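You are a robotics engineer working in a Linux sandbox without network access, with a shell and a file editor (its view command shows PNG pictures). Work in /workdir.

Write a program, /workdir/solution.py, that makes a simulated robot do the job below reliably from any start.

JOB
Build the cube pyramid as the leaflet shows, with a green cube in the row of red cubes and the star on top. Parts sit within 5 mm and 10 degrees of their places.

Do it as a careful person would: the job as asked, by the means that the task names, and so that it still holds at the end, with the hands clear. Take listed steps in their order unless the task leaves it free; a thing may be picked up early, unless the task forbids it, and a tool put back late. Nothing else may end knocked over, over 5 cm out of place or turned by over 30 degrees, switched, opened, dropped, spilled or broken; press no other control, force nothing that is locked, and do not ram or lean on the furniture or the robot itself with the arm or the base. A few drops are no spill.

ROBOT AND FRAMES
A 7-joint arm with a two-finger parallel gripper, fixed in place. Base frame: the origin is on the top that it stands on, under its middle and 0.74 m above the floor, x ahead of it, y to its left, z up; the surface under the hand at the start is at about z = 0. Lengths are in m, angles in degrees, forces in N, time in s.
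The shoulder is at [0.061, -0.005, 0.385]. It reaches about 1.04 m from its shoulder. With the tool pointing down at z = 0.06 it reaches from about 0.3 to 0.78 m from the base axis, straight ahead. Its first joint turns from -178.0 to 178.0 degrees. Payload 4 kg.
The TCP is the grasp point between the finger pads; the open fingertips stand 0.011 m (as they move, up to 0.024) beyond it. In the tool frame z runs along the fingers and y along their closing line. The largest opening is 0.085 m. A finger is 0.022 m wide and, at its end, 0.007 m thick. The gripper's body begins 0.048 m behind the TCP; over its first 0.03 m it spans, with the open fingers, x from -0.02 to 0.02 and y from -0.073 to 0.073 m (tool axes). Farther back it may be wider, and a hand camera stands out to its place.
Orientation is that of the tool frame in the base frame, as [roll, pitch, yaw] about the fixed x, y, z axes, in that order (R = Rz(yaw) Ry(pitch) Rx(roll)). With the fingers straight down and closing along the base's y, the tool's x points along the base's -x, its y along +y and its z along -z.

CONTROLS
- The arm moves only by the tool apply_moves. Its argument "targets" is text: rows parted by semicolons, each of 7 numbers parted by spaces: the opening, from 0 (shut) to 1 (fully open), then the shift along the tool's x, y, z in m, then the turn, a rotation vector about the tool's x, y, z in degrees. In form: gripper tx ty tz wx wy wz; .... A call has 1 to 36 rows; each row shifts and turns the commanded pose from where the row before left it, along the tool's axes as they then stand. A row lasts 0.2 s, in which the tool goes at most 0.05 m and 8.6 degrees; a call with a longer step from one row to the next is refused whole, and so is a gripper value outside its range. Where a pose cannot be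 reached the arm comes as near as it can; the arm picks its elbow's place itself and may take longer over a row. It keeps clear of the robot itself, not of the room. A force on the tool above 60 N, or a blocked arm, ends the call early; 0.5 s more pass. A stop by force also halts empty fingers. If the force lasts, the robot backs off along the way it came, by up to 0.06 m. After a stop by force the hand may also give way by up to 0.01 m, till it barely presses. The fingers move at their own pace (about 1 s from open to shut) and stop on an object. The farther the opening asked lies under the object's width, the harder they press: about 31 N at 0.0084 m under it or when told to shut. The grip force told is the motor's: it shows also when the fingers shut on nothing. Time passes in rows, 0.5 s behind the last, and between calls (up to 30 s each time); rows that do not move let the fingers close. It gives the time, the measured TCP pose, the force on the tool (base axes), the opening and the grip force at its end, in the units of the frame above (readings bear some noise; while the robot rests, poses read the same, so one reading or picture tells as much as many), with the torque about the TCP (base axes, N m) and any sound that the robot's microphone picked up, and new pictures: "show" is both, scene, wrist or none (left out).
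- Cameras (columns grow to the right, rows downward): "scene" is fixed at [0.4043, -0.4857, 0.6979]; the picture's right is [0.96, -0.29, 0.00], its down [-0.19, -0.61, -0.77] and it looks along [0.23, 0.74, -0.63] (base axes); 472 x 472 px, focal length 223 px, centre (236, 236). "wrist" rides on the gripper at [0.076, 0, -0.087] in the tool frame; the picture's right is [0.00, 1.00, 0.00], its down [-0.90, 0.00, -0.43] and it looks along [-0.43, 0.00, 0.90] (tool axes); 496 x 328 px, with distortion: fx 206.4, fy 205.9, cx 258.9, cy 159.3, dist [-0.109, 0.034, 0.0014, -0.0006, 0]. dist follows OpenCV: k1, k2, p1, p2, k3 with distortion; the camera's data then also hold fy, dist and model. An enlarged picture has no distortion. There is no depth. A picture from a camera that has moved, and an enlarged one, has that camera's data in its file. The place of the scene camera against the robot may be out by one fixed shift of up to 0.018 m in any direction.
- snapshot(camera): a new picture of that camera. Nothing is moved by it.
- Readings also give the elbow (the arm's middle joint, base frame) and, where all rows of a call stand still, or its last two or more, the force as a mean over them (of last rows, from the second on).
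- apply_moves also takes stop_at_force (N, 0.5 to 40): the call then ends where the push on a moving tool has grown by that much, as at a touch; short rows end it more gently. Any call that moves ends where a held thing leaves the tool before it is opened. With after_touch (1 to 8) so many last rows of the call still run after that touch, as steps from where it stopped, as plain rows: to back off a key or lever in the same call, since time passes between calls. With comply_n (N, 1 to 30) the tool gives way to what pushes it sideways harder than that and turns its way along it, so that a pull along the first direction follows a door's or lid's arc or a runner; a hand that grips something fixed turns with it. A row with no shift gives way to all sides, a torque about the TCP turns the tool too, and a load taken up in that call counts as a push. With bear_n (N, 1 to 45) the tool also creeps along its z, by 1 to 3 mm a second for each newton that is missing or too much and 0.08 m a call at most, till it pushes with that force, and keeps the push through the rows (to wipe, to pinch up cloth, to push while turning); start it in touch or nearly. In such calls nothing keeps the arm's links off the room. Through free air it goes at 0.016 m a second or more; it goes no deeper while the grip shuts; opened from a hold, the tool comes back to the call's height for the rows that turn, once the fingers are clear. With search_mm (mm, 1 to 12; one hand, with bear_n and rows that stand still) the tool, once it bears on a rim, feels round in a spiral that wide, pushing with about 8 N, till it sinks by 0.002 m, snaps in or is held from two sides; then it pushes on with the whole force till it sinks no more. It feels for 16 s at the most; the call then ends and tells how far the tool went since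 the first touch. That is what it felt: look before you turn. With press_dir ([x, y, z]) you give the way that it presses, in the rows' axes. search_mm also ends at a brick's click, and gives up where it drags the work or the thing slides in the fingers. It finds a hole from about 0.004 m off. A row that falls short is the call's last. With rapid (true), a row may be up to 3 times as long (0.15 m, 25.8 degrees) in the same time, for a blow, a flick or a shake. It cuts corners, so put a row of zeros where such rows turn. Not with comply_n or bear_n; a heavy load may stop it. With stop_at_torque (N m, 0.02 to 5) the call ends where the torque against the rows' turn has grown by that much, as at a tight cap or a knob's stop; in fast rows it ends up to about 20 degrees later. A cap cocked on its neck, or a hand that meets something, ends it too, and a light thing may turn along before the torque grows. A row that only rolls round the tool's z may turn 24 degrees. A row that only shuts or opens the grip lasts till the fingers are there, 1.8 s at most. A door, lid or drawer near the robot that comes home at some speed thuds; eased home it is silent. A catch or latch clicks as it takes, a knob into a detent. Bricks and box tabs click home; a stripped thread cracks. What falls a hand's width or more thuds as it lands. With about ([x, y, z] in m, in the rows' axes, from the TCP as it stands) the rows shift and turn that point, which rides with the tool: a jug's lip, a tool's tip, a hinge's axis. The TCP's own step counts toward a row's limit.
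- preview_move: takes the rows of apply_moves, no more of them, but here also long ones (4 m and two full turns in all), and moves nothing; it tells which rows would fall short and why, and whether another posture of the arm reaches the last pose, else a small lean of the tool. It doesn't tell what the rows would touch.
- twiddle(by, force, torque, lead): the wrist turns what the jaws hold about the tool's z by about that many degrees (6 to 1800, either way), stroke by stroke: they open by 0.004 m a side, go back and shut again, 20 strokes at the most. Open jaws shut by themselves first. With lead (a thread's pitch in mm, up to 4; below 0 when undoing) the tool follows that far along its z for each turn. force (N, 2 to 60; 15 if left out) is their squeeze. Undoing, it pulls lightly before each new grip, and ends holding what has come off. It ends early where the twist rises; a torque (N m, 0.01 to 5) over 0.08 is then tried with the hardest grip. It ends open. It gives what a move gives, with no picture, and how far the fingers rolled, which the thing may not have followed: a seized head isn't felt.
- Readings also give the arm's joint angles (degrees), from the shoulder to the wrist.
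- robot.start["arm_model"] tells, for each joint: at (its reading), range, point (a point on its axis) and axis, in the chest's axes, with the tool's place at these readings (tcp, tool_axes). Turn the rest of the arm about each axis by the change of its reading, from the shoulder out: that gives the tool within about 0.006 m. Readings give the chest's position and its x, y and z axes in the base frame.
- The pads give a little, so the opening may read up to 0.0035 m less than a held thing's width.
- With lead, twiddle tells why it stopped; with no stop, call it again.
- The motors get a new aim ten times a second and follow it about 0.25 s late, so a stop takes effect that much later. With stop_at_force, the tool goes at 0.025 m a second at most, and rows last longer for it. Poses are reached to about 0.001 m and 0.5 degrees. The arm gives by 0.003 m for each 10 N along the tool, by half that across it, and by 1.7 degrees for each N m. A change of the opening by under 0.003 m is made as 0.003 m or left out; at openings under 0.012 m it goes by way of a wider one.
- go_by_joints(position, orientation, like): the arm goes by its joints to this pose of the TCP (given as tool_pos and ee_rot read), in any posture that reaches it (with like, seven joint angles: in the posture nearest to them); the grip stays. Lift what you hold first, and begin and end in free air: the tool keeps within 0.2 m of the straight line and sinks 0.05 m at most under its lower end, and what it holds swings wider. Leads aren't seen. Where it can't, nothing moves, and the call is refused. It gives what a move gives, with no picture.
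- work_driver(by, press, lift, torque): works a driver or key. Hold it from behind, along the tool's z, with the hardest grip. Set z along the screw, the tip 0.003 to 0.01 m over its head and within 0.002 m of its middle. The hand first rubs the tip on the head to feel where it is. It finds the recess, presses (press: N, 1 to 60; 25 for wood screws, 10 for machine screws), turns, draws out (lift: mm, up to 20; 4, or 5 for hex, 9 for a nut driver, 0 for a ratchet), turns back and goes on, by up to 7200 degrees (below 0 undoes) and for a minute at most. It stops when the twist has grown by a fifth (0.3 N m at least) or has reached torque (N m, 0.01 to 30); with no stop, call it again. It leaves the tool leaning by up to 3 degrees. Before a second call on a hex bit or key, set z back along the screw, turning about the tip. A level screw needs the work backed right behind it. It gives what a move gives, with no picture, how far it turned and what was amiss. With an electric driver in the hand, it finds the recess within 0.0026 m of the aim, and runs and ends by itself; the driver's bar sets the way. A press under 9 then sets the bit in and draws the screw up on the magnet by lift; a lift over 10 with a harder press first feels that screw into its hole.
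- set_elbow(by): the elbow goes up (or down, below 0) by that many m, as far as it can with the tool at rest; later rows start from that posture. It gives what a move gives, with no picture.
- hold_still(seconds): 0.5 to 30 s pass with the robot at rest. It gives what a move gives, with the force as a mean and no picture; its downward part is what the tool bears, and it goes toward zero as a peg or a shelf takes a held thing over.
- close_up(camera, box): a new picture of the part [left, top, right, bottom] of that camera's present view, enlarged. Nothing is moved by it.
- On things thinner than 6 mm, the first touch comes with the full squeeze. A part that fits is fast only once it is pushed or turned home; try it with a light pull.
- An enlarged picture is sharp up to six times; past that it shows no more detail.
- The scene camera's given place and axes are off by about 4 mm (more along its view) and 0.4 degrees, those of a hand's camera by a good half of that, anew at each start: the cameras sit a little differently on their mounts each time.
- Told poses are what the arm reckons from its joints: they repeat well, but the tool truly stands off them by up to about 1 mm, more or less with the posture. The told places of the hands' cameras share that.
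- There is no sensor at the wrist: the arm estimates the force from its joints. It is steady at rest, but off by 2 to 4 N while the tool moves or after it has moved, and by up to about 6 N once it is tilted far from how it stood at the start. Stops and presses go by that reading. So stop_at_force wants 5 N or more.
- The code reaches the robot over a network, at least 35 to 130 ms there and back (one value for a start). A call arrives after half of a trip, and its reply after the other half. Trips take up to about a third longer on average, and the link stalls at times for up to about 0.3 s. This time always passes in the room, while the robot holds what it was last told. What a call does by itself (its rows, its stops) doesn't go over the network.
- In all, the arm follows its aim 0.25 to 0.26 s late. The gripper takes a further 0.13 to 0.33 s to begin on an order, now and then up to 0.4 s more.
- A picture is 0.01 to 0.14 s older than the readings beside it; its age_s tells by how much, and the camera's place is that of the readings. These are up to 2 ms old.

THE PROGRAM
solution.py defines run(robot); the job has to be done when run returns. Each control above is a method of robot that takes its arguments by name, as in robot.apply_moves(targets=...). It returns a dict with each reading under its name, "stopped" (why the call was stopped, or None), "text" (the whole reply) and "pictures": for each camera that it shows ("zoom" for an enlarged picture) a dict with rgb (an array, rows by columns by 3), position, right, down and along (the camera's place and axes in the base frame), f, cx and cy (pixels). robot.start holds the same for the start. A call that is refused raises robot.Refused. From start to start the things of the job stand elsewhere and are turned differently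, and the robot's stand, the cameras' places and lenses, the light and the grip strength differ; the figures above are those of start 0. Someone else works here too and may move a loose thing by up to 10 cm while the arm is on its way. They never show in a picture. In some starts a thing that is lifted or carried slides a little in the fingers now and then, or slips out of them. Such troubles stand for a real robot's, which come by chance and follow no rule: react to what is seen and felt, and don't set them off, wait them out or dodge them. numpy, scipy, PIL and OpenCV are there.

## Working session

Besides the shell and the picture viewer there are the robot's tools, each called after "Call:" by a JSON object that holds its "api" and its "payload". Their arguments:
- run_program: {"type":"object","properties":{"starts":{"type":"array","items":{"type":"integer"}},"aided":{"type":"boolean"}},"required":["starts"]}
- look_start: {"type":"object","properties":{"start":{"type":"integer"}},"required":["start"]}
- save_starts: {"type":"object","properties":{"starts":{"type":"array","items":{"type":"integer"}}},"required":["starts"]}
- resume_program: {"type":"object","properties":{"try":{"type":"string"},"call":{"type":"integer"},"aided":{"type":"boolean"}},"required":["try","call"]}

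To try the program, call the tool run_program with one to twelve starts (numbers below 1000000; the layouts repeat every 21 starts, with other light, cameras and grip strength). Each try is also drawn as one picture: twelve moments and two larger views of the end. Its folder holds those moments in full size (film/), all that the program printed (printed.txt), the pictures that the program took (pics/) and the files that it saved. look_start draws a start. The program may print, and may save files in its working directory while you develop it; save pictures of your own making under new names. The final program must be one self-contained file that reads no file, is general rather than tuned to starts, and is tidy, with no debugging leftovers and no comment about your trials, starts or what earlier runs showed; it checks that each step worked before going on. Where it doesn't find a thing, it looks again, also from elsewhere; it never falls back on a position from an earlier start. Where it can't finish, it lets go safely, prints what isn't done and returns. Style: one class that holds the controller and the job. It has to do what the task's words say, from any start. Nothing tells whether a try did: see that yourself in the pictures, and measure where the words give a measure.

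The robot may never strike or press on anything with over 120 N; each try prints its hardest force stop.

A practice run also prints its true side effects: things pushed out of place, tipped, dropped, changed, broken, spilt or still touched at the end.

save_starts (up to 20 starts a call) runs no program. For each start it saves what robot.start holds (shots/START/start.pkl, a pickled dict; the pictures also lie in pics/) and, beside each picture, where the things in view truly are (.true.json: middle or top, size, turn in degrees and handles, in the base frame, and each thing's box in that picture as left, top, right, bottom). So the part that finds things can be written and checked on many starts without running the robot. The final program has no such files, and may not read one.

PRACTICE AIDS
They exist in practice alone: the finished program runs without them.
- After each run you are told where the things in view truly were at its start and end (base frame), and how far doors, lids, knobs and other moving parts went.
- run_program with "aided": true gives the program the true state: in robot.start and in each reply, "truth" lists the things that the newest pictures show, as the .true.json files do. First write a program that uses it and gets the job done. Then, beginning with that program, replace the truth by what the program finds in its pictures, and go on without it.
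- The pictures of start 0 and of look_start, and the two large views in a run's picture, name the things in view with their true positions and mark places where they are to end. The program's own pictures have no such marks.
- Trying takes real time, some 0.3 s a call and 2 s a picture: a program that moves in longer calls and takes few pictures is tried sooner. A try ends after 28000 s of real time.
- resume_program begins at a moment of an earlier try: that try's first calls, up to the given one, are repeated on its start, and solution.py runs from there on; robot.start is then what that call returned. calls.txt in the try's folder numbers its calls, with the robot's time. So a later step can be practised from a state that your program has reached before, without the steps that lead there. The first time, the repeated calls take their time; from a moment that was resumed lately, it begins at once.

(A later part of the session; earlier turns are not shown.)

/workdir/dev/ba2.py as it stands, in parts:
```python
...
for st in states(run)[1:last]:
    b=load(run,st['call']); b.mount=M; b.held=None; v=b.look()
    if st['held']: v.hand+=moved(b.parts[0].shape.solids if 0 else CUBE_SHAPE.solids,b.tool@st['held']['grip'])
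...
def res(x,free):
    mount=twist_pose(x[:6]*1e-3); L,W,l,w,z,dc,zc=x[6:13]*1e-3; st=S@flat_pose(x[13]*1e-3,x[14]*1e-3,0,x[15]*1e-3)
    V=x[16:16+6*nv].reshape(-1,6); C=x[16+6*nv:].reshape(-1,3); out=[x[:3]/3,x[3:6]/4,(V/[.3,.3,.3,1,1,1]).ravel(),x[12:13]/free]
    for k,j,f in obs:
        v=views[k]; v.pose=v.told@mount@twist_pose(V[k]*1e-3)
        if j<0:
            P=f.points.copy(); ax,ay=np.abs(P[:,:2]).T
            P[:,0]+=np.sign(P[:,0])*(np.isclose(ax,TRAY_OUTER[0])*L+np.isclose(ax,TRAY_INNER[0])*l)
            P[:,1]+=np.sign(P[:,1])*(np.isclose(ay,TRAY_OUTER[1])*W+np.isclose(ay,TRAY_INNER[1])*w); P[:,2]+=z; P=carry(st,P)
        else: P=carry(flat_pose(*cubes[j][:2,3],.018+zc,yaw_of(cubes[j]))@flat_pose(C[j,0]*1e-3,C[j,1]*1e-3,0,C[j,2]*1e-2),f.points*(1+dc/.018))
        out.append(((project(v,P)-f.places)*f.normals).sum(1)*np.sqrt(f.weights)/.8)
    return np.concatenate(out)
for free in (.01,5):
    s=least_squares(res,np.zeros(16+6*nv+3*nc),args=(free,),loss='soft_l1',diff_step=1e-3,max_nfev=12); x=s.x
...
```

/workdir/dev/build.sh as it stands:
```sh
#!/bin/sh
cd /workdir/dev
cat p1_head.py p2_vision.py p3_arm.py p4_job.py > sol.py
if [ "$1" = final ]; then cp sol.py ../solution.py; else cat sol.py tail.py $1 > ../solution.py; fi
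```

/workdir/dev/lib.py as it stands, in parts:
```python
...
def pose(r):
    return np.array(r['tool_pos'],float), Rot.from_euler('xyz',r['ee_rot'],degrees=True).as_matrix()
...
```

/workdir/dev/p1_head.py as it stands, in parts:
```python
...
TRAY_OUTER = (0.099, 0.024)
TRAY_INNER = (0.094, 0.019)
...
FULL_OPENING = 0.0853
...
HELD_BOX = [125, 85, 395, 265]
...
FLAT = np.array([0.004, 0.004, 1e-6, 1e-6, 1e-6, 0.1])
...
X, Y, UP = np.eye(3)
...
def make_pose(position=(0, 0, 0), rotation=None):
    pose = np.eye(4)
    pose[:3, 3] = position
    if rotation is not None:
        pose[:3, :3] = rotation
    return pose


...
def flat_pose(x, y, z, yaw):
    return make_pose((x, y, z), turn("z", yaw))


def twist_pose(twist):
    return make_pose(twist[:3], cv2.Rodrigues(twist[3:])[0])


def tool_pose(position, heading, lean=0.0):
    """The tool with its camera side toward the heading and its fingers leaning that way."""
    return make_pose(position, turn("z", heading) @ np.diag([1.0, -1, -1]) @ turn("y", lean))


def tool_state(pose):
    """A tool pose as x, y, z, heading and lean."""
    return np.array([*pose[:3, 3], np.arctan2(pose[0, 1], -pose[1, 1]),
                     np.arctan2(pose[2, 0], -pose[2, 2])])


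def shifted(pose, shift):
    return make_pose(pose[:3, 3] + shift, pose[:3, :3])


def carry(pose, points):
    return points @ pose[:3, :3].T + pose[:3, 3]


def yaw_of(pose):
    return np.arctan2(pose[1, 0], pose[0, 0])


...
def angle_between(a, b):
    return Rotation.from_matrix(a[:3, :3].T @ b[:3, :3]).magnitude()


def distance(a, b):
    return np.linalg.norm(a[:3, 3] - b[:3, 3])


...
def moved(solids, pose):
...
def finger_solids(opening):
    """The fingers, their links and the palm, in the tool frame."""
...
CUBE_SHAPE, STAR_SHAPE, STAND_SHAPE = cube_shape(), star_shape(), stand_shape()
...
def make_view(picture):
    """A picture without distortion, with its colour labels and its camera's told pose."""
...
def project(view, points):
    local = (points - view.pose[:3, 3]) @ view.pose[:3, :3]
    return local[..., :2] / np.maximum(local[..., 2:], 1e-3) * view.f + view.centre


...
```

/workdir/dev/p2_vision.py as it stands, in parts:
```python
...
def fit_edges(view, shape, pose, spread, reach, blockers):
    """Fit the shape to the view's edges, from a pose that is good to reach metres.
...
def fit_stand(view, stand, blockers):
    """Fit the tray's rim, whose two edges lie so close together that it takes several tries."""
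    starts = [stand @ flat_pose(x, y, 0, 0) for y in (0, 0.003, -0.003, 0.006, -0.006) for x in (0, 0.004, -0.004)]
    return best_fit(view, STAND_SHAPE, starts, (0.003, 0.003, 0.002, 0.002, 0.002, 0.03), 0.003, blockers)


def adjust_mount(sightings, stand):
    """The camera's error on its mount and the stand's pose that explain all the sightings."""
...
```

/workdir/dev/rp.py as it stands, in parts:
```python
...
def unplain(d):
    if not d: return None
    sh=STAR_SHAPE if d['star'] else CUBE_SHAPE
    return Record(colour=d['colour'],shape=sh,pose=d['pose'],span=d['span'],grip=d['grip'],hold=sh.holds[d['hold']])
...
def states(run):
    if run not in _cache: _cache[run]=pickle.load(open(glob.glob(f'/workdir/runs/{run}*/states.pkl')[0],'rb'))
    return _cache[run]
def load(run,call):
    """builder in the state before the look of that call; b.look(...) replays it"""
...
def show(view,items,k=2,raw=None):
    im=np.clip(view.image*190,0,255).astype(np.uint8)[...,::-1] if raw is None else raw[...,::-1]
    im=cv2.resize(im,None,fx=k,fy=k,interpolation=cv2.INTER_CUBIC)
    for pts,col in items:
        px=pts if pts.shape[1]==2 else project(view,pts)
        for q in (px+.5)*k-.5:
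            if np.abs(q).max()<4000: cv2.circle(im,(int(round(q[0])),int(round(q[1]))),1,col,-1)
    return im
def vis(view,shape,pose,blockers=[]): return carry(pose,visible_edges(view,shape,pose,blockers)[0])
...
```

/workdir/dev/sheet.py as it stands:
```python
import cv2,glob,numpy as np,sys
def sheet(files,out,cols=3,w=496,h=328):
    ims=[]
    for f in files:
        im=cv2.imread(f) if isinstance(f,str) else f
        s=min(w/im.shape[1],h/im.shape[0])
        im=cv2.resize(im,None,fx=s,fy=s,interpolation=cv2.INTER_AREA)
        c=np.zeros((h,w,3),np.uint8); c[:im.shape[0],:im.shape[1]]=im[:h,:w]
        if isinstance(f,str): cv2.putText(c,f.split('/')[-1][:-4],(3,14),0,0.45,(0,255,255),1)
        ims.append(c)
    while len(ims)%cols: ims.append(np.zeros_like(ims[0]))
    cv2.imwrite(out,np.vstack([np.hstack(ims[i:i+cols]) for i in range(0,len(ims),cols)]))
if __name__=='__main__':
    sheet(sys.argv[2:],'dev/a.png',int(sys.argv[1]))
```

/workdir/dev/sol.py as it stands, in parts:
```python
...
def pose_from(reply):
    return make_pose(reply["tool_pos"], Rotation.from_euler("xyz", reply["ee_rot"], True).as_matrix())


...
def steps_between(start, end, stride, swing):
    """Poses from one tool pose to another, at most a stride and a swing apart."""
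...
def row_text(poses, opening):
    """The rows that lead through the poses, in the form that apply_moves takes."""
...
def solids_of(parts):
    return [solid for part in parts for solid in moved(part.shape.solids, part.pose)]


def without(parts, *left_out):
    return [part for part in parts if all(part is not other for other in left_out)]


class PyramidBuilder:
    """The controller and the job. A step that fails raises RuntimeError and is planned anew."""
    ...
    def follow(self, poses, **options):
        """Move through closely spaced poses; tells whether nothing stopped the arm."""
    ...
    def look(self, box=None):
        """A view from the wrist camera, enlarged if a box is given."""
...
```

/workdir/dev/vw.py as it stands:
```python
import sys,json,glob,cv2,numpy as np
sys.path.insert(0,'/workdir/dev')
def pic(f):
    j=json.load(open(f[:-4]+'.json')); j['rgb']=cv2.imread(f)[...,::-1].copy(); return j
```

```bash
cd /workdir/dev; sed -e "s/b.held=None; v=b.look()/b.held=None; v=b.look(); v.told=b.tool@make_pose((.0757,0,-.087),Rotation.from_matrix([[0,-0.9027,-0.4304],[1,0,0],[0,-0.4304,0.9027]]).as_matrix())/" -e "s/for free in (.01,5)/for free in (.01,)/" -e "s/\[.3,.3,.3,1,1,1\]/[.6,.6,.6,2,2,2]/" ba2.py > ba3.py; sed -e "s/for free in (.01,5)/for free in (.01,)/" -e "s/\[.3,.3,.3,1,1,1\]/[.6,.6,.6,2,2,2]/" ba2.py > ba4.py; (time python3 ba3.py 010 28) 2>&1 | head -5 & python3 ba4.py 010 28 > o4.txt; wait; cat o4.txt; sed -n '/PLACE red cube 1/,/RELEASED/p' ../runs/010_start0/log.txt | head -24 | cut -c1-170
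```

```text
24 15 54
mount [-0.39  0.86  1.47 -0.33  0.46 -0.87] dL dW dl dw dz dcube zc [-0.86  0.03 -0.83 -0.03  0.46 -0.09  0.  ] stand [ 0.35 -0.07  0.25] rms 0.48
[0.53 0.4  0.36 0.1  0.12 0.08]

real	0m30.757s
24 15 54
mount [-0.32 -0.35  2.17 -3.7   1.74 -6.41] dL dW dl dw dz dcube zc [-0.99 -0.05 -0.96 -0.09 -0.06 -0.17  0.  ] stand [-0.22 -0.54  5.28] rms 0.41
[0.24 0.25 0.33 0.73 0.95 0.97]
[49 75s] PLACE red cube 1 of row 1
[51 77s]  move 5  [384.3, 162.6, 119.6] [-0.2, -0.1] err [-1.0, 1.6, -0.4] j [43, 38, 23, 123, -33, 25, 6] w 36.0 f [1.4, 2.6, -0.2]
[52 77s]   grip [-0.2, 0.2, 13.2] change [-0.2, 0.2, -1.8] [-0.1  2.3  0.1] share 0.89 40
[53 78s]  move 3  [386.9, 102.7, 117.7] [-0.4, -2.3] err [-0.7, 1.5, -0.5] j [33, 38, 22, 125, -33, 26, 15] w 36.0 f [-0.9, 2.8, 0.3]
[54 78s]   grip [0.1, -0.3, 13.2] change [0.3, -0.5, -0.0] [-0.1 -0.  -0.1] share 0.98 44
[54 78s]   seat shift [-0.0, -1.6, 0.8] 0.0
[55 80s]  move 1  [387.5, 99.6, 118.8] [-0.4, -2.3] err [-0.5, 2.1, -0.7] j [32, 38, 22, 125, -33, 26, 16] w 36.0 f [-0.5, 2.6, 0.5]
[56 82s]  move 9 F [388.0, 98.7, 75.5] [-0.4, -2.2] err [-0.0, 1.2, -1.1] j [26, 44, 15, 125, -37, 18, 20] w 36.0 f [1.3, 3.7, 0.6]
[57 82s]   grip [0.3, -0.5, 12.8] change [0.2, -0.2, -0.4] [-0.   0.5 -0.2] share 0.98 44
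[57 82s]   seat shift [0.0, -2.4, 0.5] 0.0
[58 83s]  move 1  [386.9, 98.6, 75.5] [-0.8, -2.7] err [-0.4, 1.7, -0.9] j [26, 44, 15, 125, -37, 18, 20] w 36.0 f [1.4, 3.9, 0.8]
[59 84s]  move 1  [386.8, 98.6, 75.6] [-0.8, -2.6] err [-0.7, 2.1, -0.7] j [26, 44, 15, 125, -37, 18, 20] w 36.0 f [1.3, 4.0, 0.8]
[60 85s]  move 1  [387.1, 98.6, 75.7] [-0.6, -2.9] err [-0.7, 2.5, -0.4] j [27, 44, 15, 125, -37, 19, 20] w 36.0 f [0.1, 6.1, 0.2]
[61 86s]  move 1  [387.9, 98.6, 75.0] [-0.6, -2.8] err [0.0, 2.9, -0.8] j [27, 44, 15, 125, -37, 19, 20] w 36.0 f [0.2, 5.9, 1.4]
[62 86s]  move 1  [387.9, 98.5, 75.0] [-0.5, -2.8] err [0.5, 3.2, -1.0] j [26, 44, 15, 125, -37, 19, 20] w 36.0 f [1.1, 6.9, 0.1]
[63 87s]  move 1  [387.5, 98.5, 75.1] [-0.5, -2.7] err [0.5, 3.6, -1.1] j [26, 44, 15, 125, -37, 18, 20] w 36.0 f [2.4, 6.5, -0.2]
[64 88s]  move 2 F [387.2, 98.7, 70.6] [-0.5, -2.7] err [0.2, 3.8, 0.1] j [26, 44, 14, 125, -38, 18, 20] w 36.0 f [0.3, 7.8, 2.9]
[65 89s]  move 1  [386.0, 98.6, 69.4] [-0.5, -2.5] err [1.0, 4.3, 0.2] j [26, 44, 14, 125, -38, 17, 20] w 36.0 f [2.6, 8.1, 2.6]
[66 90s]  move 1  [386.0, 98.6, 69.3] [-0.5, -2.5] err [1.5, 4.7, 0.2] j [26, 44, 13, 125, -38, 17, 21] w 36.0 f [2.7, 7.7, 1.6]
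[67 91s]  move 1  [385.9, 98.5, 69.3] [-0.5, -2.5] err [2.0, 5.0, 0.2] j [25, 44, 13, 125, -38, 17, 21] w 36.0 f [3.3, 9.2, 1.3]
[68 92s]  move 1 F [385.8, 98.5, 69.1] [-0.5, -2.2] err [1.9, 5.0, 2.5] j [25, 44, 13, 126, -38, 16, 21] w 36.0 f [3.6, 8.8, 5.6]
[69 93s]  move 1  [385.8, 98.6, 69.1] [-0.5, -2.2] err [1.9, 5.1, 2.5] j [25, 44, 13, 126, -38, 16, 21] w 49.9 f [0.9, 3.1, 0.9]
[70 95s]  move 4  [385.5, 94.9, 144.2] [-0.6, -2.7] err [-0.3, 1.5, -0.4] j [34, 34, 25, 124, -29, 30, 13] w 49.9 f [0.7, 1.4, 0.7]
[71 95s]   MOVED green@[425.6, -79.3, 18.0] yaw 14.4 tilt 0.0 4.8
```

```bash
cd /workdir/dev; cat > ba5.py <<'E'
from rp import *
np.set_printoptions(suppress=True,linewidth=200)
run=sys.argv[1]; last=int(sys.argv[2])
NOM=make_pose((.0757,0,-.087),Rotation.from_matrix([[0,-0.9027,-0.4304],[1,0,0],[0,-0.4304,0.9027]]).as_matrix())
S0=[s for s in states(run) if s['stand'] is not None][-1]; S=S0['stand']; M=S0['mount']
obs=[]; cubes=[]; views=[]
for st in states(run)[1:last]:
    b=load(run,st['call']); b.mount=M; b.held=None; v=b.look(); v.tool=b.tool; v.call=st['call']
    if st['held']: v.hand+=moved(CUBE_SHAPE.solids,b.tool@st['held']['grip'])
    if v.pose[2,3]>.4: continue
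    k=len(views); views.append(v)
    parts=b.parts or [unplain(p) for p in next(s for s in states(run) if s['parts'])['parts']]
    starts = [S @ flat_pose(0, y, 0, 0) for y in (0, -0.0015,0.0015,-0.003,0.003)]
    f=max((fit_edges(v,STAND_SHAPE,s,(0.002,0.003,0.003,1e-6,1e-6,0.02),0.002,solids_of(parts)) for s in starts),key=lambda f:f.share)
    if f.count>40 and f.share>.9 and distance(v.pose,S)<.3: obs.append((k,-1,f))
    for p in parts:
        if p.shape is CUBE_SHAPE and p.pose[2,3]<.02 and distance(p.pose,v.pose)<.28:
            f=fit_edges(v,CUBE_SHAPE,p.pose,FLAT+[0,0,.002,0,0,0],0.004,moved(STAND_SHAPE.solids,S)+solids_of(without(parts,p)))
            if f.share>.9 and f.count>45:
                j=next((j for j,c in enumerate(cubes) if distance(c,f.pose)<.006 and angle_between(c,f.pose)<.1),None)
                if j is None: j=len(cubes); cubes.append(f.pose)
                obs.append((k,j,f))
print(len(views),len(cubes),len(obs))
nv,nc=len(views),len(cubes)
def res(x,mode,sv):
    mount=twist_pose(x[:6]*1e-3); L,W,l,w,z,dc,zc=x[6:13]*1e-3; st=S@flat_pose(x[13]*1e-3,x[14]*1e-3,0,x[15]*1e-3)
    V=x[19:19+6*nv].reshape(-1,6); C=x[19+6*nv:].reshape(-1,3); out=[x[:3]/3,x[3:6]/4,(V/sv).ravel(),x[12:13]/1,x[16:19]/2]
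    for k,j,f in obs:
        v=views[k]; v.pose=(v.told if mode==0 else v.tool@NOM)@mount@twist_pose(V[k]*1e-3)
        v.pose[:3,:3]=cv2.Rodrigues(x[16:19]*1e-3)[0]@v.pose[:3,:3]
        if j<0:
            P=f.points.copy(); ax,ay=np.abs(P[:,:2]).T
            P[:,0]+=np.sign(P[:,0])*(np.isclose(ax,TRAY_OUTER[0])*L+np.isclose(ax,TRAY_INNER[0])*l)
            P[:,1]+=np.sign(P[:,1])*(np.isclose(ay,TRAY_OUTER[1])*W+np.isclose(ay,TRAY_INNER[1])*w); P[:,2]+=z+zc; P=carry(st,P)
        else: P=carry(flat_pose(*cubes[j][:2,3],.018+zc,yaw_of(cubes[j]))@flat_pose(C[j,0]*1e-3,C[j,1]*1e-3,0,C[j,2]*1e-2),f.points*(1+dc/.018))
        r=((project(v,P)-f.places)*f.normals).sum(1)*np.sqrt(f.weights)/.6
        out.append(r/(1+r*r)**.25)
    return np.concatenate(out)
for mode in (0,1):
    sv=np.array([.4,.4,.4,1.3,1.3,1.3]); x=np.zeros(19+6*nv+3*nc)
    for it in range(5):
        r=res(x,mode,sv); J=np.array([(res(x+.01*e,mode,sv)-r)/.01 for e in np.eye(len(x))]).T
        H=J.T@J+1e-6*np.eye(len(x)); x-=np.linalg.solve(H,J.T@r)
    print(mode,'mount',x[:6].round(2),'dL dW dl dw dz dcube zc',x[6:13].round(2),'stand',x[13:16].round(2),'wrot',x[16:19].round(2),'cost',(r**2).sum().round(1),len(r))
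    print('  sd',np.sqrt(np.diag(np.linalg.inv(H)))[:19].round(2))
    print(x[19:19+6*nv].reshape(-1,6).std(0).round(2))
E
time python3 ba5.py 010 28
```

```text
24 15 54
0 mount [-0.47 -0.02  1.64 -2.8   1.25 -4.67] dL dW dl dw dz dcube zc [-1.38 -0.13 -1.33 -0.18  0.66 -0.17  0.6 ] stand [-0.38 -0.37  6.01] wrot [0.75 1.68 2.21] cost 1326.6 4329
  sd [0.24 0.34 0.5  1.05 1.08 1.42 0.15 0.04 0.14 0.03 0.19 0.02 0.53 0.25 0.25 1.33 0.9  0.91 1.5 ]
[0.31 0.16 0.3  0.47 0.71 0.5 ]
1 mount [-0.33  0.03  1.42 -3.22  1.3  -4.75] dL dW dl dw dz dcube zc [-1.34 -0.12 -1.3  -0.17  0.63 -0.17  0.81] stand [ 0.66 -0.47  7.19] wrot [-0.44  2.56  2.32] cost 1725.5 4329
  sd [0.24 0.34 0.5  1.06 1.08 1.43 0.15 0.04 0.14 0.03 0.19 0.03 0.53 0.26 0.25 1.35 0.91 0.92 1.51]
[0.29 0.22 0.31 0.62 0.65 0.76]
real	0m22.051s
user	0m22.713s
sys	0m0.371s
```

```bash
cd /workdir/dev; cat > probe.py <<'E'

def run(robot):
    np.set_printoptions(suppress=True,linewidth=200,precision=2)
    b=PyramidBuilder(robot)
    goal=tool_pose((.46,.05,.3),0.)
    b.follow(steps_between(b.aim,goal,.04,.12))
    def err(r,g): 
        p=pose_from(r); return np.r_[(p[:3,3]-g[:3,3])*1e3,Rotation.from_matrix(p[:3,:3]@g[:3,:3].T).as_rotvec()*1e3]
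    def go(poses,**k):
        r=robot.apply_moves(targets=row_text([b.aim,*poses],FULL_OPENING),**k); b.aim=poses[-1]; return r
    r=robot.close_up(camera='wrist',box=HELD_BOX); print(list(r))
    for d in ((0,0,-.08),(0,.06,0),(0,0,.08),(0.05,-.06,0)):
        g=shifted(b.aim,np.array(d)); r=go(steps_between(b.aim,g,.025,.1)); print('move',d,err(r,g))
        r=robot.snapshot(camera='wrist')
        if 'tool_pos' in r: print(' snap',err(r,g))
        P=r['pictures']['wrist']; print(' cam',(np.array(P['position'])-carry(g,np.array([.0757,0,-.087])))*1e3)
        for i in range(2): r=go([g]); print(' still',err(r,g))
        r=robot.hold_still(seconds=2); print(' hold',err(r,g))
        r=robot.snapshot(camera='wrist'); P=r['pictures']['wrist']; print(' cam',(np.array(P['position'])-carry(g,np.array([.0757,0,-.087])))*1e3)
    g0=b.aim
    for ax in (X,Y):
        for i in list(range(1,7))+list(range(5,-1,-1)):
            r=go([shifted(g0,ax*.0003*i)]); print('step',ax,round(.3*i,1),err(r,g0))
    for ax in (X,Y):
        for i in (0,1,2,3,-1,-2):
            g=shifted(g0,ax*.0003*i)
            r=go([shifted(g,.004*UP),shifted(g,.004*UP),shifted(g,.002*UP),g]); print('hop',ax,round(.3*i,1),err(r,g0))
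E
./build.sh probe.py
```

```text
(no output)
```

Call:
{"api": "run_program", "payload": {"starts": [0]}}

```text
start 0: the program crashed; ended at 6 s after 1 calls; force stops 0; side effects: none; picture: runs/011_start0/film.png
truly, at the start (base frame, m): cube middle [0.431, 0.265, 0.018], turned 153.0 degrees; cube middle [0.388, 0.171, 0.018], turned -90.0 degrees; cube middle [0.767, -0.028, 0.018], turned -53.0 degrees; cube middle [0.466, 0.188, 0.018], turned 99.0 degrees; cube middle [0.593, -0.088, 0.018], turned -75.0 degrees; cube middle [0.426, -0.076, 0.018], turned -164.0 degrees; cube middle [0.56, 0.249, 0.018], turned 165.0 degrees; cube middle [0.578, 0.132, 0.018], turned -49.0 degrees; cube middle [0.8, 0.041, 0.018], turned 131.0 degrees; cube middle [0.667, 0.162, 0.018], turned -3.0 degrees; cube middle [0.282, 0.165, 0.018], turned 38.0 degrees; cube middle [0.154, 0.159, 0.018], turned 152.0 degrees; cube middle [0.577, 0.017, 0.018], turned -164.0 degrees; cube middle [0.415, 0.036, 0.018], turned 55.0 degrees; cube middle [0.243, 0.235, 0.018], turned 5.0 degrees; star topper middle [0.776, 0.138, 0.032], turned -159.0 degrees
truly, at the end (base frame, m): cube middle [0.431, 0.265, 0.018], turned 153.0 degrees; cube middle [0.388, 0.171, 0.018], turned -90.0 degrees; cube middle [0.767, -0.028, 0.018], turned -53.0 degrees; cube middle [0.466, 0.188, 0.018], turned 99.0 degrees; cube middle [0.593, -0.088, 0.018], turned -75.0 degrees; cube middle [0.426, -0.076, 0.018], turned -164.0 degrees; cube middle [0.56, 0.249, 0.018], turned 165.0 degrees; cube middle [0.578, 0.132, 0.018], turned -49.0 degrees; cube middle [0.8, 0.041, 0.018], turned 131.0 degrees; cube middle [0.667, 0.162, 0.018], turned -3.0 degrees;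 cube middle [0.282, 0.165, 0.018], turned 38.0 degrees; cube middle [0.154, 0.159, 0.018], turned 152.0 degrees; cube middle [0.577, 0.017, 0.018], turned -164.0 degrees; cube middle [0.415, 0.036, 0.018], turned 55.0 degrees; cube middle [0.243, 0.235, 0.018], turned 5.0 degrees; star topper middle [0.776, 0.138, 0.032], turned -159.0 degrees
Traceback (most recent call last):
  File "solution.py", line 1398, in run
    b.follow(steps_between(b.aim,goal,.04,.12))
    ~~~~~~~~^^^^^^^^^^^^^^^^^^^^^^^^^^^^^^^^^^^
  File "solution.py", line 1347, in new
    if after: after(self, out, token, *a, **k)
              ~~~~~^^^^^^^^^^^^^^^^^^^^^^^^^^^
  File "solution.py", line 1355, in <lambda>
    _wrap("follow", None, lambda s, o, t, poses, **k: _log(" move", len(poses), "F" if k else "", _mm(s.tool[:3, 3]), _dg(tool_state(s.tool)[3:]), "err", _mm(s.tool[:3, 3] - poses[-1][:3, 3]), "j", np.degrees(s.joints).round().astype(int).tolist(), "w", round(s.width * 1e3, 1), "f", _S.last.get("contact_force")))
                                                                                                                                                                                                                                                                                            ^^^^^^^
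AttributeError: 'types.SimpleNamespace' object has no attribute 'last'
```

```bash
cd /workdir/dev; cat sol.py probe.py > ../solution.py
```

```text
(no output)
```

Call:
{"api": "run_program", "payload": {"starts": [0]}}

```text
start 0: the program ran to its end; ended at 68 s after 62 calls; force stops 0; side effects: none; picture: runs/012_start0/film.png
truly, at the start (base frame, m): cube middle [0.431, 0.265, 0.018], turned 153.0 degrees; cube middle [0.388, 0.171, 0.018], turned -90.0 degrees; cube middle [0.767, -0.028, 0.018], turned -53.0 degrees; cube middle [0.466, 0.188, 0.018], turned 99.0 degrees; cube middle [0.593, -0.088, 0.018], turned -75.0 degrees; cube middle [0.426, -0.076, 0.018], turned -164.0 degrees; cube middle [0.56, 0.249, 0.018], turned 165.0 degrees; cube middle [0.578, 0.132, 0.018], turned -49.0 degrees; cube middle [0.8, 0.041, 0.018], turned 131.0 degrees; cube middle [0.667, 0.162, 0.018], turned -3.0 degrees; cube middle [0.282, 0.165, 0.018], turned 38.0 degrees; cube middle [0.154, 0.159, 0.018], turned 152.0 degrees; cube middle [0.577, 0.017, 0.018], turned -164.0 degrees; cube middle [0.415, 0.036, 0.018], turned 55.0 degrees; cube middle [0.243, 0.235, 0.018], turned 5.0 degrees; star topper middle [0.776, 0.138, 0.032], turned -159.0 degrees
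truly, at the end (base frame, m): cube middle [0.431, 0.265, 0.018], turned 153.0 degrees; cube middle [0.388, 0.171, 0.018], turned -90.0 degrees; cube middle [0.767, -0.028, 0.018], turned -53.0 degrees; cube middle [0.466, 0.188, 0.018], turned 99.0 degrees; cube middle [0.593, -0.088, 0.018], turned -75.0 degrees; cube middle [0.426, -0.076, 0.018], turned -164.0 degrees; cube middle [0.56, 0.249, 0.018], turned 165.0 degrees; cube middle [0.578, 0.132, 0.018], turned -49.0 degrees; cube middle [0.8, 0.041, 0.018], turned 131.0 degrees; cube middle [0.667, 0.162, 0.018], turned -3.0 degrees; cube middle [0.282, 0.165, 0.018], turned 38.0 degrees; cube middle [0.154, 0.159, 0.018], turned 152.0 degrees; cube middle [0.577, 0.017, 0.018], turned -164.0 degrees; cube middle [0.415, 0.036, 0.018], turned 55.0 degrees; cube middle [0.243, 0.235, 0.018], turned 5.0 degrees; star topper middle [0.776, 0.138, 0.032], turned -159.0 degrees
75]
 cam [-0.8 -0.5 -1. ]
 still [ 0.   -0.1  -1.3   1.75  1.74 -1.75]
 still [ 0.   -0.1  -1.3   1.75  1.74 -1.75]
 hold [ 0.   -0.1  -1.3   1.75  1.74 -1.75]
 cam [-0.6 -0.5 -1.3]
move (0.05, -0.06, 0) [-0.4  -0.5  -0.9   3.49  1.74 -1.75]
 cam [-1.1 -1.2 -1.1]
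 still [-0.7  -0.3  -0.8   1.75  1.74 -1.75]
 still [-0.7  -0.2  -0.9   1.75  1.74 -1.75]
 hold [-0.7  -0.3  -0.9   1.75  1.74 -1.75]
 cam [-1.4 -0.8 -0.8]
step [1. 0. 0.] 0.3 [-0.7  -0.2  -0.8   1.75  1.74 -1.75]
step [1. 0. 0.] 0.6 [ 0.3   0.1  -0.9   1.75  1.74 -1.75]
step [1. 0. 0.] 0.9 [ 0.3  -0.   -0.6   1.75  1.74 -1.75]
step [1. 0. 0.] 1.2 [ 1.3  -0.2  -0.6   1.75  1.74 -1.75]
step [1. 0. 0.] 1.5 [ 0.9  -0.   -0.6   1.75  1.74 -1.75]
step [1. 0. 0.] 1.8 [ 1.7  -0.   -0.4   1.75 -0.   -1.75]
step [1. 0. 0.] 1.5 [ 0.9  -0.   -0.8   1.75  1.74 -1.75]
step [1. 0. 0.] 1.2 [ 1.   -0.   -0.6   1.75  1.74 -1.75]
step [1. 0. 0.] 0.9 [ 1.   -0.   -0.7   1.75  1.74 -1.75]
step [1. 0. 0.] 0.6 [ 1.   -0.   -0.6   1.75  1.74 -1.75]
step [1. 0. 0.] 0.3 [ 0.    0.5  -0.7   1.75  1.74 -1.75]
step [1. 0. 0.] 0.0 [ 0.    0.4  -0.7   1.75  1.74 -1.75]
step [0. 1. 0.] 0.3 [ 0.    0.4  -0.7   1.75  1.74 -1.75]
step [0. 1. 0.] 0.6 [ 0.    0.4  -0.7   1.75  1.74 -1.75]
step [0. 1. 0.] 0.9 [ 0.    0.4  -0.7   1.75  1.74 -1.75]
step [0. 1. 0.] 1.2 [ 0.3   1.3  -0.9   1.75  1.74 -1.75]
step [0. 1. 0.] 1.5 [ 0.2   1.2  -0.9   1.75  1.74 -1.75]
step [0. 1. 0.] 1.8 [-0.7   1.6  -0.8   1.75  1.74 -1.75]
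step [0. 1. 0.] 1.5 [-0.6   1.6  -0.7   1.75  1.74 -1.75]
step [0. 1. 0.] 1.2 [-0.6   1.6  -0.8   1.75  1.74 -1.75]
step [0. 1. 0.] 0.9 [-0.6   1.6  -0.8   1.75  1.74 -1.75]
step [0. 1. 0.] 0.6 [ 0.1   0.2  -0.9   1.75  1.74 -1.75]
step [0. 1. 0.] 0.3 [ 0.    0.2  -0.9   1.75  1.74 -1.75]
step [0. 1. 0.] 0.0 [ 0.    0.3  -0.9   1.75  1.74 -1.75]
hop [1. 0. 0.] 0.0 [-0.1   0.3  -0.9   1.75  1.74 -1.75]
hop [1. 0. 0.] 0.3 [ 0.4   0.1  -0.6   1.75  1.74 -1.75]
hop [1. 0. 0.] 0.6 [ 0.5   0.1  -1.4   1.75  1.74 -1.75]
hop [1. 0. 0.] 0.9 [ 0.6   0.2  -0.6   1.75  1.74 -1.75]
hop [1. 0. 0.] -0.3 [-0.6  -0.3  -0.9   1.75  1.74 -1.75]
hop [1. 0. 0.] -0.6 [-0.6  -0.3  -0.5   1.75  1.74 -1.75]
hop [0. 1. 0.] 0.0 [-0.5  -0.3  -1.3   1.75  1.74 -1.75]
hop [0. 1. 0.] 0.3 [-0.4   0.6  -1.    1.75  1.74 -1.75]
hop [0. 1. 0.] 0.6 [-0.3   0.8  -0.9   1.75  1.74 -1.75]
hop [0. 1. 0.] 0.9 [-0.4   0.6  -0.7   1.75  1.74 -1.75]
hop [0. 1. 0.] -0.3 [-0.4  -0.4  -1.2   1.75  1.74 -1.75]
hop [0. 1. 0.] -0.6 [-0.2  -0.5  -0.7   1.75  1.74 -1.75]
```

```bash
cd /workdir/runs/012_start0; head -22 printed.txt | cut -c1-200
```

```text
['stopped', 'text', '1.69 times; it has an f, cx and cy of its own', 'pictures']
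move (0, 0, -0.08) [-0.6  -0.1  -1.1   1.75  3.49 -1.75]
 cam [-1.3 -0.2 -1.2]
 still [-0.5   0.1  -0.3   1.75  1.74 -3.49]
 still [-0.5   0.1  -0.4   1.75  1.74 -3.49]
 hold [-0.5   0.1  -0.4   1.75  1.74 -3.49]
 cam [-1.2 -0.2 -0.7]
move (0, 0.06, 0) [-0.1   0.4  -1.    0.    1.75 -3.49]
 cam [-1.2  0.2 -1. ]
 still [-0.4   0.4  -0.6   1.75  1.74 -3.49]
 still [-0.4   0.3  -0.6   1.75  1.74 -1.75]
 hold [-0.4   0.4  -0.6   1.75  1.74 -3.49]
 cam [-1.2 -0.1 -0.7]
move (0, 0, 0.08) [-0.3  -0.2  -0.9   3.49 -0.   -1.75]
 cam [-0.8 -0.5 -1. ]
 still [ 0.   -0.1  -1.3   1.75  1.74 -1.75]
 still [ 0.   -0.1  -1.3   1.75  1.74 -1.75]
 hold [ 0.   -0.1  -1.3   1.75  1.74 -1.75]
 cam [-0.6 -0.5 -1.3]
move (0.05, -0.06, 0) [-0.4  -0.5  -0.9   3.49  1.74 -1.75]
 cam [-1.1 -1.2 -1.1]
 still [-0.7  -0.3  -0.8   1.75  1.74 -1.75]
```

```bash
cd /workdir/dev; sed -i 's/^TRAY_OUTER = .*/TRAY_OUTER = (0.0978, 0.0239)/; s/^TRAY_INNER = .*/TRAY_INNER = (0.0929, 0.0189)/; s/^TRAY_RIM = .*/TRAY_RIM = 0.0425/' p1_head.py; ./build.sh; cat > t9.py <<'E'
from rp import *
np.set_printoptions(suppress=True,linewidth=200,precision=2)
run='010'
# calibration with the corrected rim
S=[s for s in states(run) if s['stand'] is not None][0]['stand']
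views=[load(run,c).look() for c in (17,21,25)]
sg=[(v,fit_stand(v,S,[])) for v in views]; print([(round(f.share,2),f.count) for v,f in sg])
def rep(M,S): print('mount',M[:3,3]*1e3,cv2.Rodrigues(M[:3,:3].copy())[0].ravel()*1e3,'stand',S[:2,3]*1e3,yaw_of(S)*1e3)
M,S=adjust_mount(sg,S); rep(M,S)
for c in (52,54,57,100,102,105,123,125,128,150,152,155,176,214,216,219):
    b=load(run,c); b.mount=M; b.stand=S; v=b.look(HELD_BOX)
    f=fit_edges(v,STAND_SHAPE,S,(0.001,0.001,0.0005,1e-6,1e-6,0.005),0.002,solids_of(b.parts))
    print(c,round(f.share,2),f.count,(np.linalg.inv(S)@f.pose)[:3,3]*1e3,end=' ')
    if f.share>.7: sg.append((v,f)); M,S=adjust_mount(sg,S); rep(M,S)
    else: print()
NOM=make_pose((.0757,0,-.087),Rotation.from_matrix([[0,-0.9027,-0.4304],[1,0,0],[0,-0.4304,0.9027]]).as_matrix())
for st in states(run):
    if st['held'] and st['call']<520:
        b=load(run,st['call']); b.mount=M; b.stand=S
        if 'zoom' not in b.file: continue
        v=make_view(b.picture); b.tool=v.told@np.linalg.inv(NOM); v.pose=v.told@M; v.hand=moved(finger_solids(b.width),b.tool)
        g=make_pose((0,0,.015),np.round(b.held.grip[:3,:3]))
        lean=np.degrees(tool_state(b.tool)[4]); out=[]
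        for sp in (np.r_[.003,.0007,.003,.012,.1,.012],np.r_[.003,.0007,.0005,.003,.005,.003]):
            f=fit_edges(v,CUBE_SHAPE,b.tool@g,sp,.003,solids_of(b.parts)); G=np.linalg.inv(b.tool)@f.pose
            out.append(f"{G[:3,3]*1e3} {np.degrees(cv2.Rodrigues(G[:3,:3]@g[:3,:3].T)[0].ravel())} {f.share:.2f} {f.count}")
        print(st['call'],b.held.colour,round(lean),' | '.join(out))
E
python3 t9.py | cut -c1-150 | head -75
```

```text
[(np.float64(1.0), 232), (np.float64(1.0), 225), (np.float64(1.0), 232)]
mount [0.65 0.6  1.41] [ 1.01 -1.71 -0.11] stand [459.76 100.71] -6.820652236021536
52 0.42 38 [-0.57  0.97  0.04] 
54 0.97 72 [-0.   -1.8   0.27] mount [-2.05  0.57  1.5 ] [ 1.04 11.01 -8.9 ] stand [459.75 100.66] 8.003711060021535
57 0.94 62 [-0.   -0.01  0.86] mount [-2.02  0.34  1.73] [ 0.26 10.88 -8.93] stand [459.73 100.66] 7.935762330946037
100 0.79 81 [-0.   -0.43 -0.35] mount [-1.95  0.41  1.18] [ 0.03 10.02 -8.36] stand [459.76 100.61] 7.252975841090528
102 1.0 81 [-0.   -0.38  0.47] mount [-2.24  0.31  1.32] [-0.26 10.4  -5.3 ] stand [459.75 100.59] 3.9652603076732644
105 0.93 63 [-0.    0.    0.95] mount [-2.22  0.1   1.45] [-1.01 10.25 -5.22] stand [459.73 100.58] 3.9034502179293975
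123 0.97 65 [-0.54 -0.03 -0.29] mount [-2.25 -0.45  1.29] [-3.38  9.97 -3.82] stand [459.64 100.58] 1.8808811119842141
125 1.0 29 [-0.18 -0.19  0.  ] mount [-2.23 -0.72  1.25] [-4.57  9.87 -3.97] stand [459.6  100.57] 2.1239663368918054
128 1.0 45 [0.29 0.24 0.31] mount [-2.14 -0.57  1.28] [-3.87  9.62 -4.87] stand [459.58 100.57] 2.6702652312372632
150 0.91 68 [-0.2  -0.83  0.25] mount [-1.87 -0.25  1.87] [-1.83  7.77 -4.58] stand [459.49 100.5 ] 0.5740920771019011
152 0.72 13 [ 0.   -0.24  0.09] mount [-1.94 -0.24  1.9 ] [-1.74  7.98 -4.23] stand [459.48 100.5 ] -0.4968299818022912
155 0.9 19 [ 0.63  0.13 -0.18] mount [-1.92  0.54  2.1 ] [ 1.87  7.86 -4.19] stand [459.43 100.5 ] -0.5369503720049881
176 1.0 55 [ 0.   -0.55 -0.44] mount [-1.77  0.43  1.92] [ 1.28  6.96 -4.08] stand [459.48 100.47] -0.8343923150429545
214 0.98 57 [-0.    0.51 -0.35] mount [-1.74  0.36  2.01] [ 1.03  6.91 -3.98] stand [459.49 100.48] -0.4284141622563698
216 0.71 15 [ 0.   -0.3   0.09] mount [-1.76  0.35  2.06] [ 1.03  6.9  -3.95] stand [459.49 100.48] -0.4836900794689907
219 0.0 0 [-0.  0.  0.] 
37 3 -30 [ 1.18  0.52 11.29] [-0.56  0.01  0.84] 0.41 19 | [ 1.33  0.58 11.66] [-0.01  0.13  0.02] 0.35 18
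52 1 0 [ 0.4  -1.2  15.14] [ 0.01  2.08 -0.21] 0.87 42 | [ 0.72 -1.23 14.95] [ 0.01  0.01 -0.02] 0.86 36
54 1 -2 [ 0.37 -1.29 15.17] [-0.18  2.3  -0.23] 0.97 46 | [ 0.81 -1.28 14.86] [ 0.01 -0.01 -0.02] 0.93 37
57 1 -2 [ 1.54 -1.37 14.23] [ 0.28 -0.73 -0.16] 0.86 38 | [ 1.25 -1.47 14.54] [ 0.03  0.   -0.02] 0.88 36
82 1 0 [-0.45 -1.23 13.7 ] [-0.17 -1.18 -0.19] 0.96 38 | [-0.95 -1.19 14.2 ] [ 0.03  0.03 -0.02] 0.95 36
100 1 0 [ 0.12 -1.32 15.34] [ 0.03  2.36 -0.09] 0.95 44 | [ 0.48 -1.32 15.11] [ 0.01 -0.   -0.  ] 0.90 37
102 1 -3 [-0.26 -1.22 15.62] [ 0.07  2.13 -0.29] 0.92 42 | [ 0.28 -1.2  15.2 ] [ 0.02  0.01 -0.03] 0.86 36
105 1 -2 [ 0.58 -1.52 14.98] [-0.09  2.87 -0.59] 0.98 52 | [ 1.02 -1.47 14.81] [ 0.02 -0.   -0.01] 0.85 48
123 1 0 [ 0.5  -1.14 14.69] [-0.01  2.4  -0.4 ] 0.95 44 | [ 0.74 -1.2  14.66] [ 0.01  0.03 -0.03] 0.93 36
125 1 -2 [ 0.79 -1.53 14.07] [ 0.04  2.21 -0.32] 0.80 45 | [ 0.64 -1.48 14.92] [ 0.03  0.02 -0.03] 0.81 34
128 1 -2 [ 2.66 -1.13 12.72] [-0.36  4.03 -0.52] 1.00 46 | [ 1.64 -1.29 13.93] [ 0.   -0.04 -0.02] 0.89 41
150 1 0 [-0.09 -1.09 13.01] [-0.35 -1.14 -0.24] 0.99 44 | [-0.68 -1.   13.69] [-0.01  0.02 -0.01] 0.98 36
152 1 0 [-0.13 -1.46 13.13] [ 0.33 -1.42 -0.09] 0.91 38 | [-0.87 -1.51 13.85] [ 0.03  0.03 -0.04] 0.84 37
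155 1 -2 [-1.    0.   13.51] [ 0.08 -1.64 -0.07] 0.90 17 | [-2.73  0.   14.96] [ 0.01  0.02 -0.01] 0.73 8
176 2 15 [-0.68 -1.31 16.33] [ -0.12 -14.51  -0.19] 0.97 27 | [ 1.47 -1.32 15.05] [-0.01 -0.   -0.02] 0.41 16
180 2 16 [-1.24 -1.2  16.93] [ -0.11 -13.68  -0.19] 0.98 34 | [ 1.2  -1.04 15.27] [-0.01  0.   -0.02] 0.36 14
196 2 0 [ 0.35 -1.24 15.26] [-0.01  0.36 -0.27] 0.90 35 | [ 0.48 -1.28 15.15] [ 0.01 -0.02 -0.03] 0.90 35
214 2 0 [ 0.32 -1.23 14.92] [ 0.04 -1.04 -0.24] 0.95 36 | [ 0.13 -1.27 15.  ] [ 0.01 -0.03 -0.03] 0.93 36
216 2 1 [-0.18 -1.54 15.23] [-0.03  2.44 -0.4 ] 0.95 47 | [ 0.37 -1.46 14.87] [ 0.04 -0.05 -0.02] 0.92 42
219 2 1 [ 0.89 -1.21 14.19] [-0.23 -0.73 -0.26] 1.00 23 | [ 0.31 -1.18 14.7 ] [-0.01 -0.04 -0.02] 0.82 13
225 2 0 [ 0.56 -1.41 14.68] [ 0.31 -0.66 -0.07] 0.92 44 | [ 0.44 -1.45 14.8 ] [ 0.03 -0.05 -0.01] 0.87 42
229 2 1 [ 0.78 -1.18 14.3 ] [-0.27 -0.81 -0.23] 1.00 22 | [ 0.11 -1.11 14.88] [-0.02 -0.03 -0.01] 0.79 11
239 2 0 [ 0.51 -1.43 14.74] [ 0.33 -0.9  -0.08] 0.92 44 | [ 0.36 -1.47 14.86] [ 0.03 -0.05 -0.02] 0.90 44
242 2 1 [ 0.9  -1.2  14.21] [-0.2  -0.67 -0.27] 1.00 23 | [ 0.34 -1.22 14.68] [-0.   -0.04 -0.03] 0.94 14
252 2 1 [ 0.25 -1.19 14.89] [ 0.09 -0.54 -0.28] 0.97 43 | [ 0.15 -1.23 14.97] [ 0.03 -0.02 -0.04] 0.93 38
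267 2 0 [ 0.68 -1.24 14.19] [-0.04 -0.98 -0.25] 0.95 45 | [ 0.35 -1.29 14.54] [-0.    0.   -0.03] 0.88 35
269 2 1 [ 0.75 -1.51 14.17] [ 0.32 -0.84 -0.11] 0.93 49 | [ 0.47 -1.55 14.47] [ 0.05 -0.04 -0.04] 0.84 41
272 2 1 [-0.52 -0.7  15.07] [-0.24 -2.35 -0.08] 0.92 19 | [-0.55 -0.7  15.04] [-0.02 -0.   -0.  ] 0.78 10
282 2 1 [ 0.62 -1.24 14.24] [-0.04 -0.59 -0.22] 0.93 38 | [ 0.36 -1.29 14.53] [ 0.    0.01 -0.02] 0.90 35
297 2 0 [ 1.24 -1.23 14.94] [ 0.03  0.57 -0.2 ] 0.93 37 | [ 1.26 -1.27 14.94] [ 0.01  0.01 -0.03] 0.95 38
299 2 1 [ 1.59 -1.52 14.73] [ 0.22 -0.86 -0.08] 0.92 43 | [ 1.45 -1.54 14.85] [ 0.03 -0.03 -0.02] 0.83 40
303 2 1 [ 2.18 -1.12 13.9 ] [-0.22 -0.88 -0.26] 1.00 21 | [ 0.84 -1.   14.98] [-0.01 -0.02 -0.01] 0.78 11
318 2 1 [ 1.41 -1.26 14.78] [-0.06 -0.69 -0.16] 0.95 37 | [ 1.23 -1.3  14.93] [ 0.   -0.01 -0.02] 0.93 37
333 2 0 [ 0.44 -1.28 15.26] [-0.21  0.64 -0.24] 0.85 34 | [ 0.58 -1.26 15.14] [-0.01 -0.02 -0.02] 0.87 34
335 2 1 [ 1.1  -1.45 14.75] [ 0.14 -1.03 -0.02] 0.89 42 | [ 0.96 -1.46 14.88] [ 0.02 -0.06 -0.01] 0.86 43
338 2 1 [ 1.43 -1.21 14.17] [-0.41 -0.78 -0.12] 1.00 21 | [ 0.48 -1.13 14.93] [-0.02 -0.02 -0.01] 0.79 11
348 2 0 [ 0.17 -1.28 15.44] [-0.09  2.23 -0.18] 0.87 41 | [ 0.63 -1.3  15.1 ] [-0.01 -0.01 -0.01] 0.90 35
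363 2 0 [ 1.17 -1.27 15.04] [ 0.11 -0.95 -0.11] 0.97 44 | [ 1.03 -1.3  15.12] [ 0.02 -0.03 -0.02] 0.95 37
365 2 1 [ 0.8  -1.51 15.35] [ 0.02  1.26 -0.4 ] 0.88 43 | [ 1.13 -1.49 15.09] [ 0.03 -0.03 -0.02] 0.87 38
367 2 1 [ 1.88 -1.21 14.15] [-0.14 -0.7  -0.25] 1.00 25 | [ 1.61 -1.28 14.49] [-0.01 -0.05 -0.02] 0.97 20
395 2 0 [ 0.05 -1.29 15.55] [-0.07  2.02 -0.23] 0.86 37 | [ 0.5  -1.32 15.2 ] [-0.   -0.02 -0.02] 0.96 40
397 2 1 [ 0.22 -1.27 15.42] [ 0.    2.71 -0.22] 0.89 42 | [ 0.75 -1.27 15.05] [-0.01  0.01 -0.02] 0.94 42
415 2 1 [ 0.75 -1.   13.31] [-0.02 -0.95 -0.43] 0.97 45 | [ 0.24 -0.96 13.94] [ 0.02  0.   -0.02] 0.90 34
417 2 1 [ 1.21 -1.25 12.54] [ 0.35 -0.98 -0.2 ] 0.89 42 | [ 0.11 -1.56 13.8 ] [ 0.04  0.06 -0.05] 0.85 39
420 2 1 [ 1.03 -1.05 12.71] [-0.03 -1.22 -0.39] 1.00 22 | [-1.41 -0.29 14.89] [ 0.01 -0.01 -0.01] 0.79 11
428 2 1 [ 0.63 -1.17 13.4 ] [ 0.2  -0.99 -0.36] 0.96 39 | [ 0.11 -1.27 14.05] [ 0.02  0.02 -0.03] 0.82 32
443 2 0 [ 0.06 -1.3  14.55] [ 0.04 -0.78 -0.25] 0.96 40 | [-0.12 -1.32 14.7 ] [ 0.02 -0.03 -0.03] 0.98 37
445 2 1 [ 0.59 -1.4  13.66] [ 0.12 -0.71 -0.08] 0.84 40 | [ 0.16 -1.51 14.13] [ 0.03  0.01 -0.02] 0.96 44
447 2 1 [ 0.41 -1.16 13.89] [-0.24 -1.03 -0.26] 1.00 21 | [-0.78 -0.83 14.96] [-0.01 -0.   -0.01] 0.93 12
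455 2 0 [ 0.09 -1.25 14.51] [-0.06 -0.83 -0.28] 0.98 41 | [-0.15 -1.26 14.73] [ 0.03 -0.01 -0.03] 0.90 34
470 2 0 [-0.16 -1.25 14.59] [ 0.08 -1.01 -0.35] 0.96 42 | [-0.43 -1.25 14.83] [ 0.03 -0.02 -0.03] 0.93 36
472 2 1 [ 0.29 -1.41 13.81] [ 0.29 -1.3  -0.11] 0.87 42 | [-0.21 -1.56 14.31] [ 0.03  0.01 -0.03] 0.85 39
475 2 -2 [ 0.26 -1.17 13.89] [-0.15 -1.17 -0.33] 1.00 22 | [-0.78 -0.89 14.82] [ 0.   -0.02 -0.02] 0.95 14
491 4 0 [ 0.51 -1.16 14.11] [ 0.14 -0.14 -0.23] 0.92 35 | [ 0.32 -1.21 14.32] [ 0.02  0.03 -0.03] 0.93 38
506 4 0 [ 0.72 -1.44 14.22] [ 0.21 -0.8  -0.24] 0.97 46 | [ 0.46 -1.47 14.49] [ 0.03 -0.03 -0.03] 0.92 44
508 4 0 [ 0.55 -1.41 14.24] [ 0.12  2.56 -0.32] 0.76 37 | [ 0.81 -1.47 14.28] [ 0.02  0.   -0.01] 0.82 42
```

```bash
cd /workdir/dev; cat > t10.py <<'E'
from rp import *
np.set_printoptions(suppress=True,linewidth=200,precision=2)
NOM=make_pose((.0757,0,-.087),Rotation.from_matrix([[0,-0.9027,-0.4304],[1,0,0],[0,-0.4304,0.9027]]).as_matrix())
M=twist_pose(np.array([-.4,0,1.6,-3,1.3,-5])*1e-3)
ims=[]
for c in (100,102,214,219):
    b=load('010',c); v=make_view(b.picture); b.tool=v.told@np.linalg.inv(NOM); v.pose=v.told@M; v.hand=moved(finger_solids(b.width),b.tool)
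    g=make_pose((0,0,.015),np.round(b.held.grip[:3,:3]))
    f=fit_edges(v,CUBE_SHAPE,b.tool@g,np.r_[.003,.0007,.0005,.003,.005,.003],.003,solids_of(b.parts)); print((np.linalg.inv(b.tool)@f.pose)[:3,3]*1e3)
    im=show(v,[(vis(v,CUBE_SHAPE,f.pose,solids_of(b.parts)),(255,255,0)),(f.places,(0,0,0))],4,b.picture['rgb'])
    ims.append(im[250:1150,600:1400])
cv2.imwrite('a.png',np.vstack([np.hstack(ims[:2]),np.hstack(ims[2:])])[::1,::1])
im=cv2.imread('a.png'); cv2.imwrite('a.png',cv2.resize(im,None,fx=.75,fy=.75,interpolation=cv2.INTER_AREA))
E
python3 t10.py
```

```text
[ 0.43 -0.63 14.66]
[ 0.16 -0.51 14.9 ]
[ 0.03 -0.6  14.68]
[-0.26 -0.31 14.72]
```

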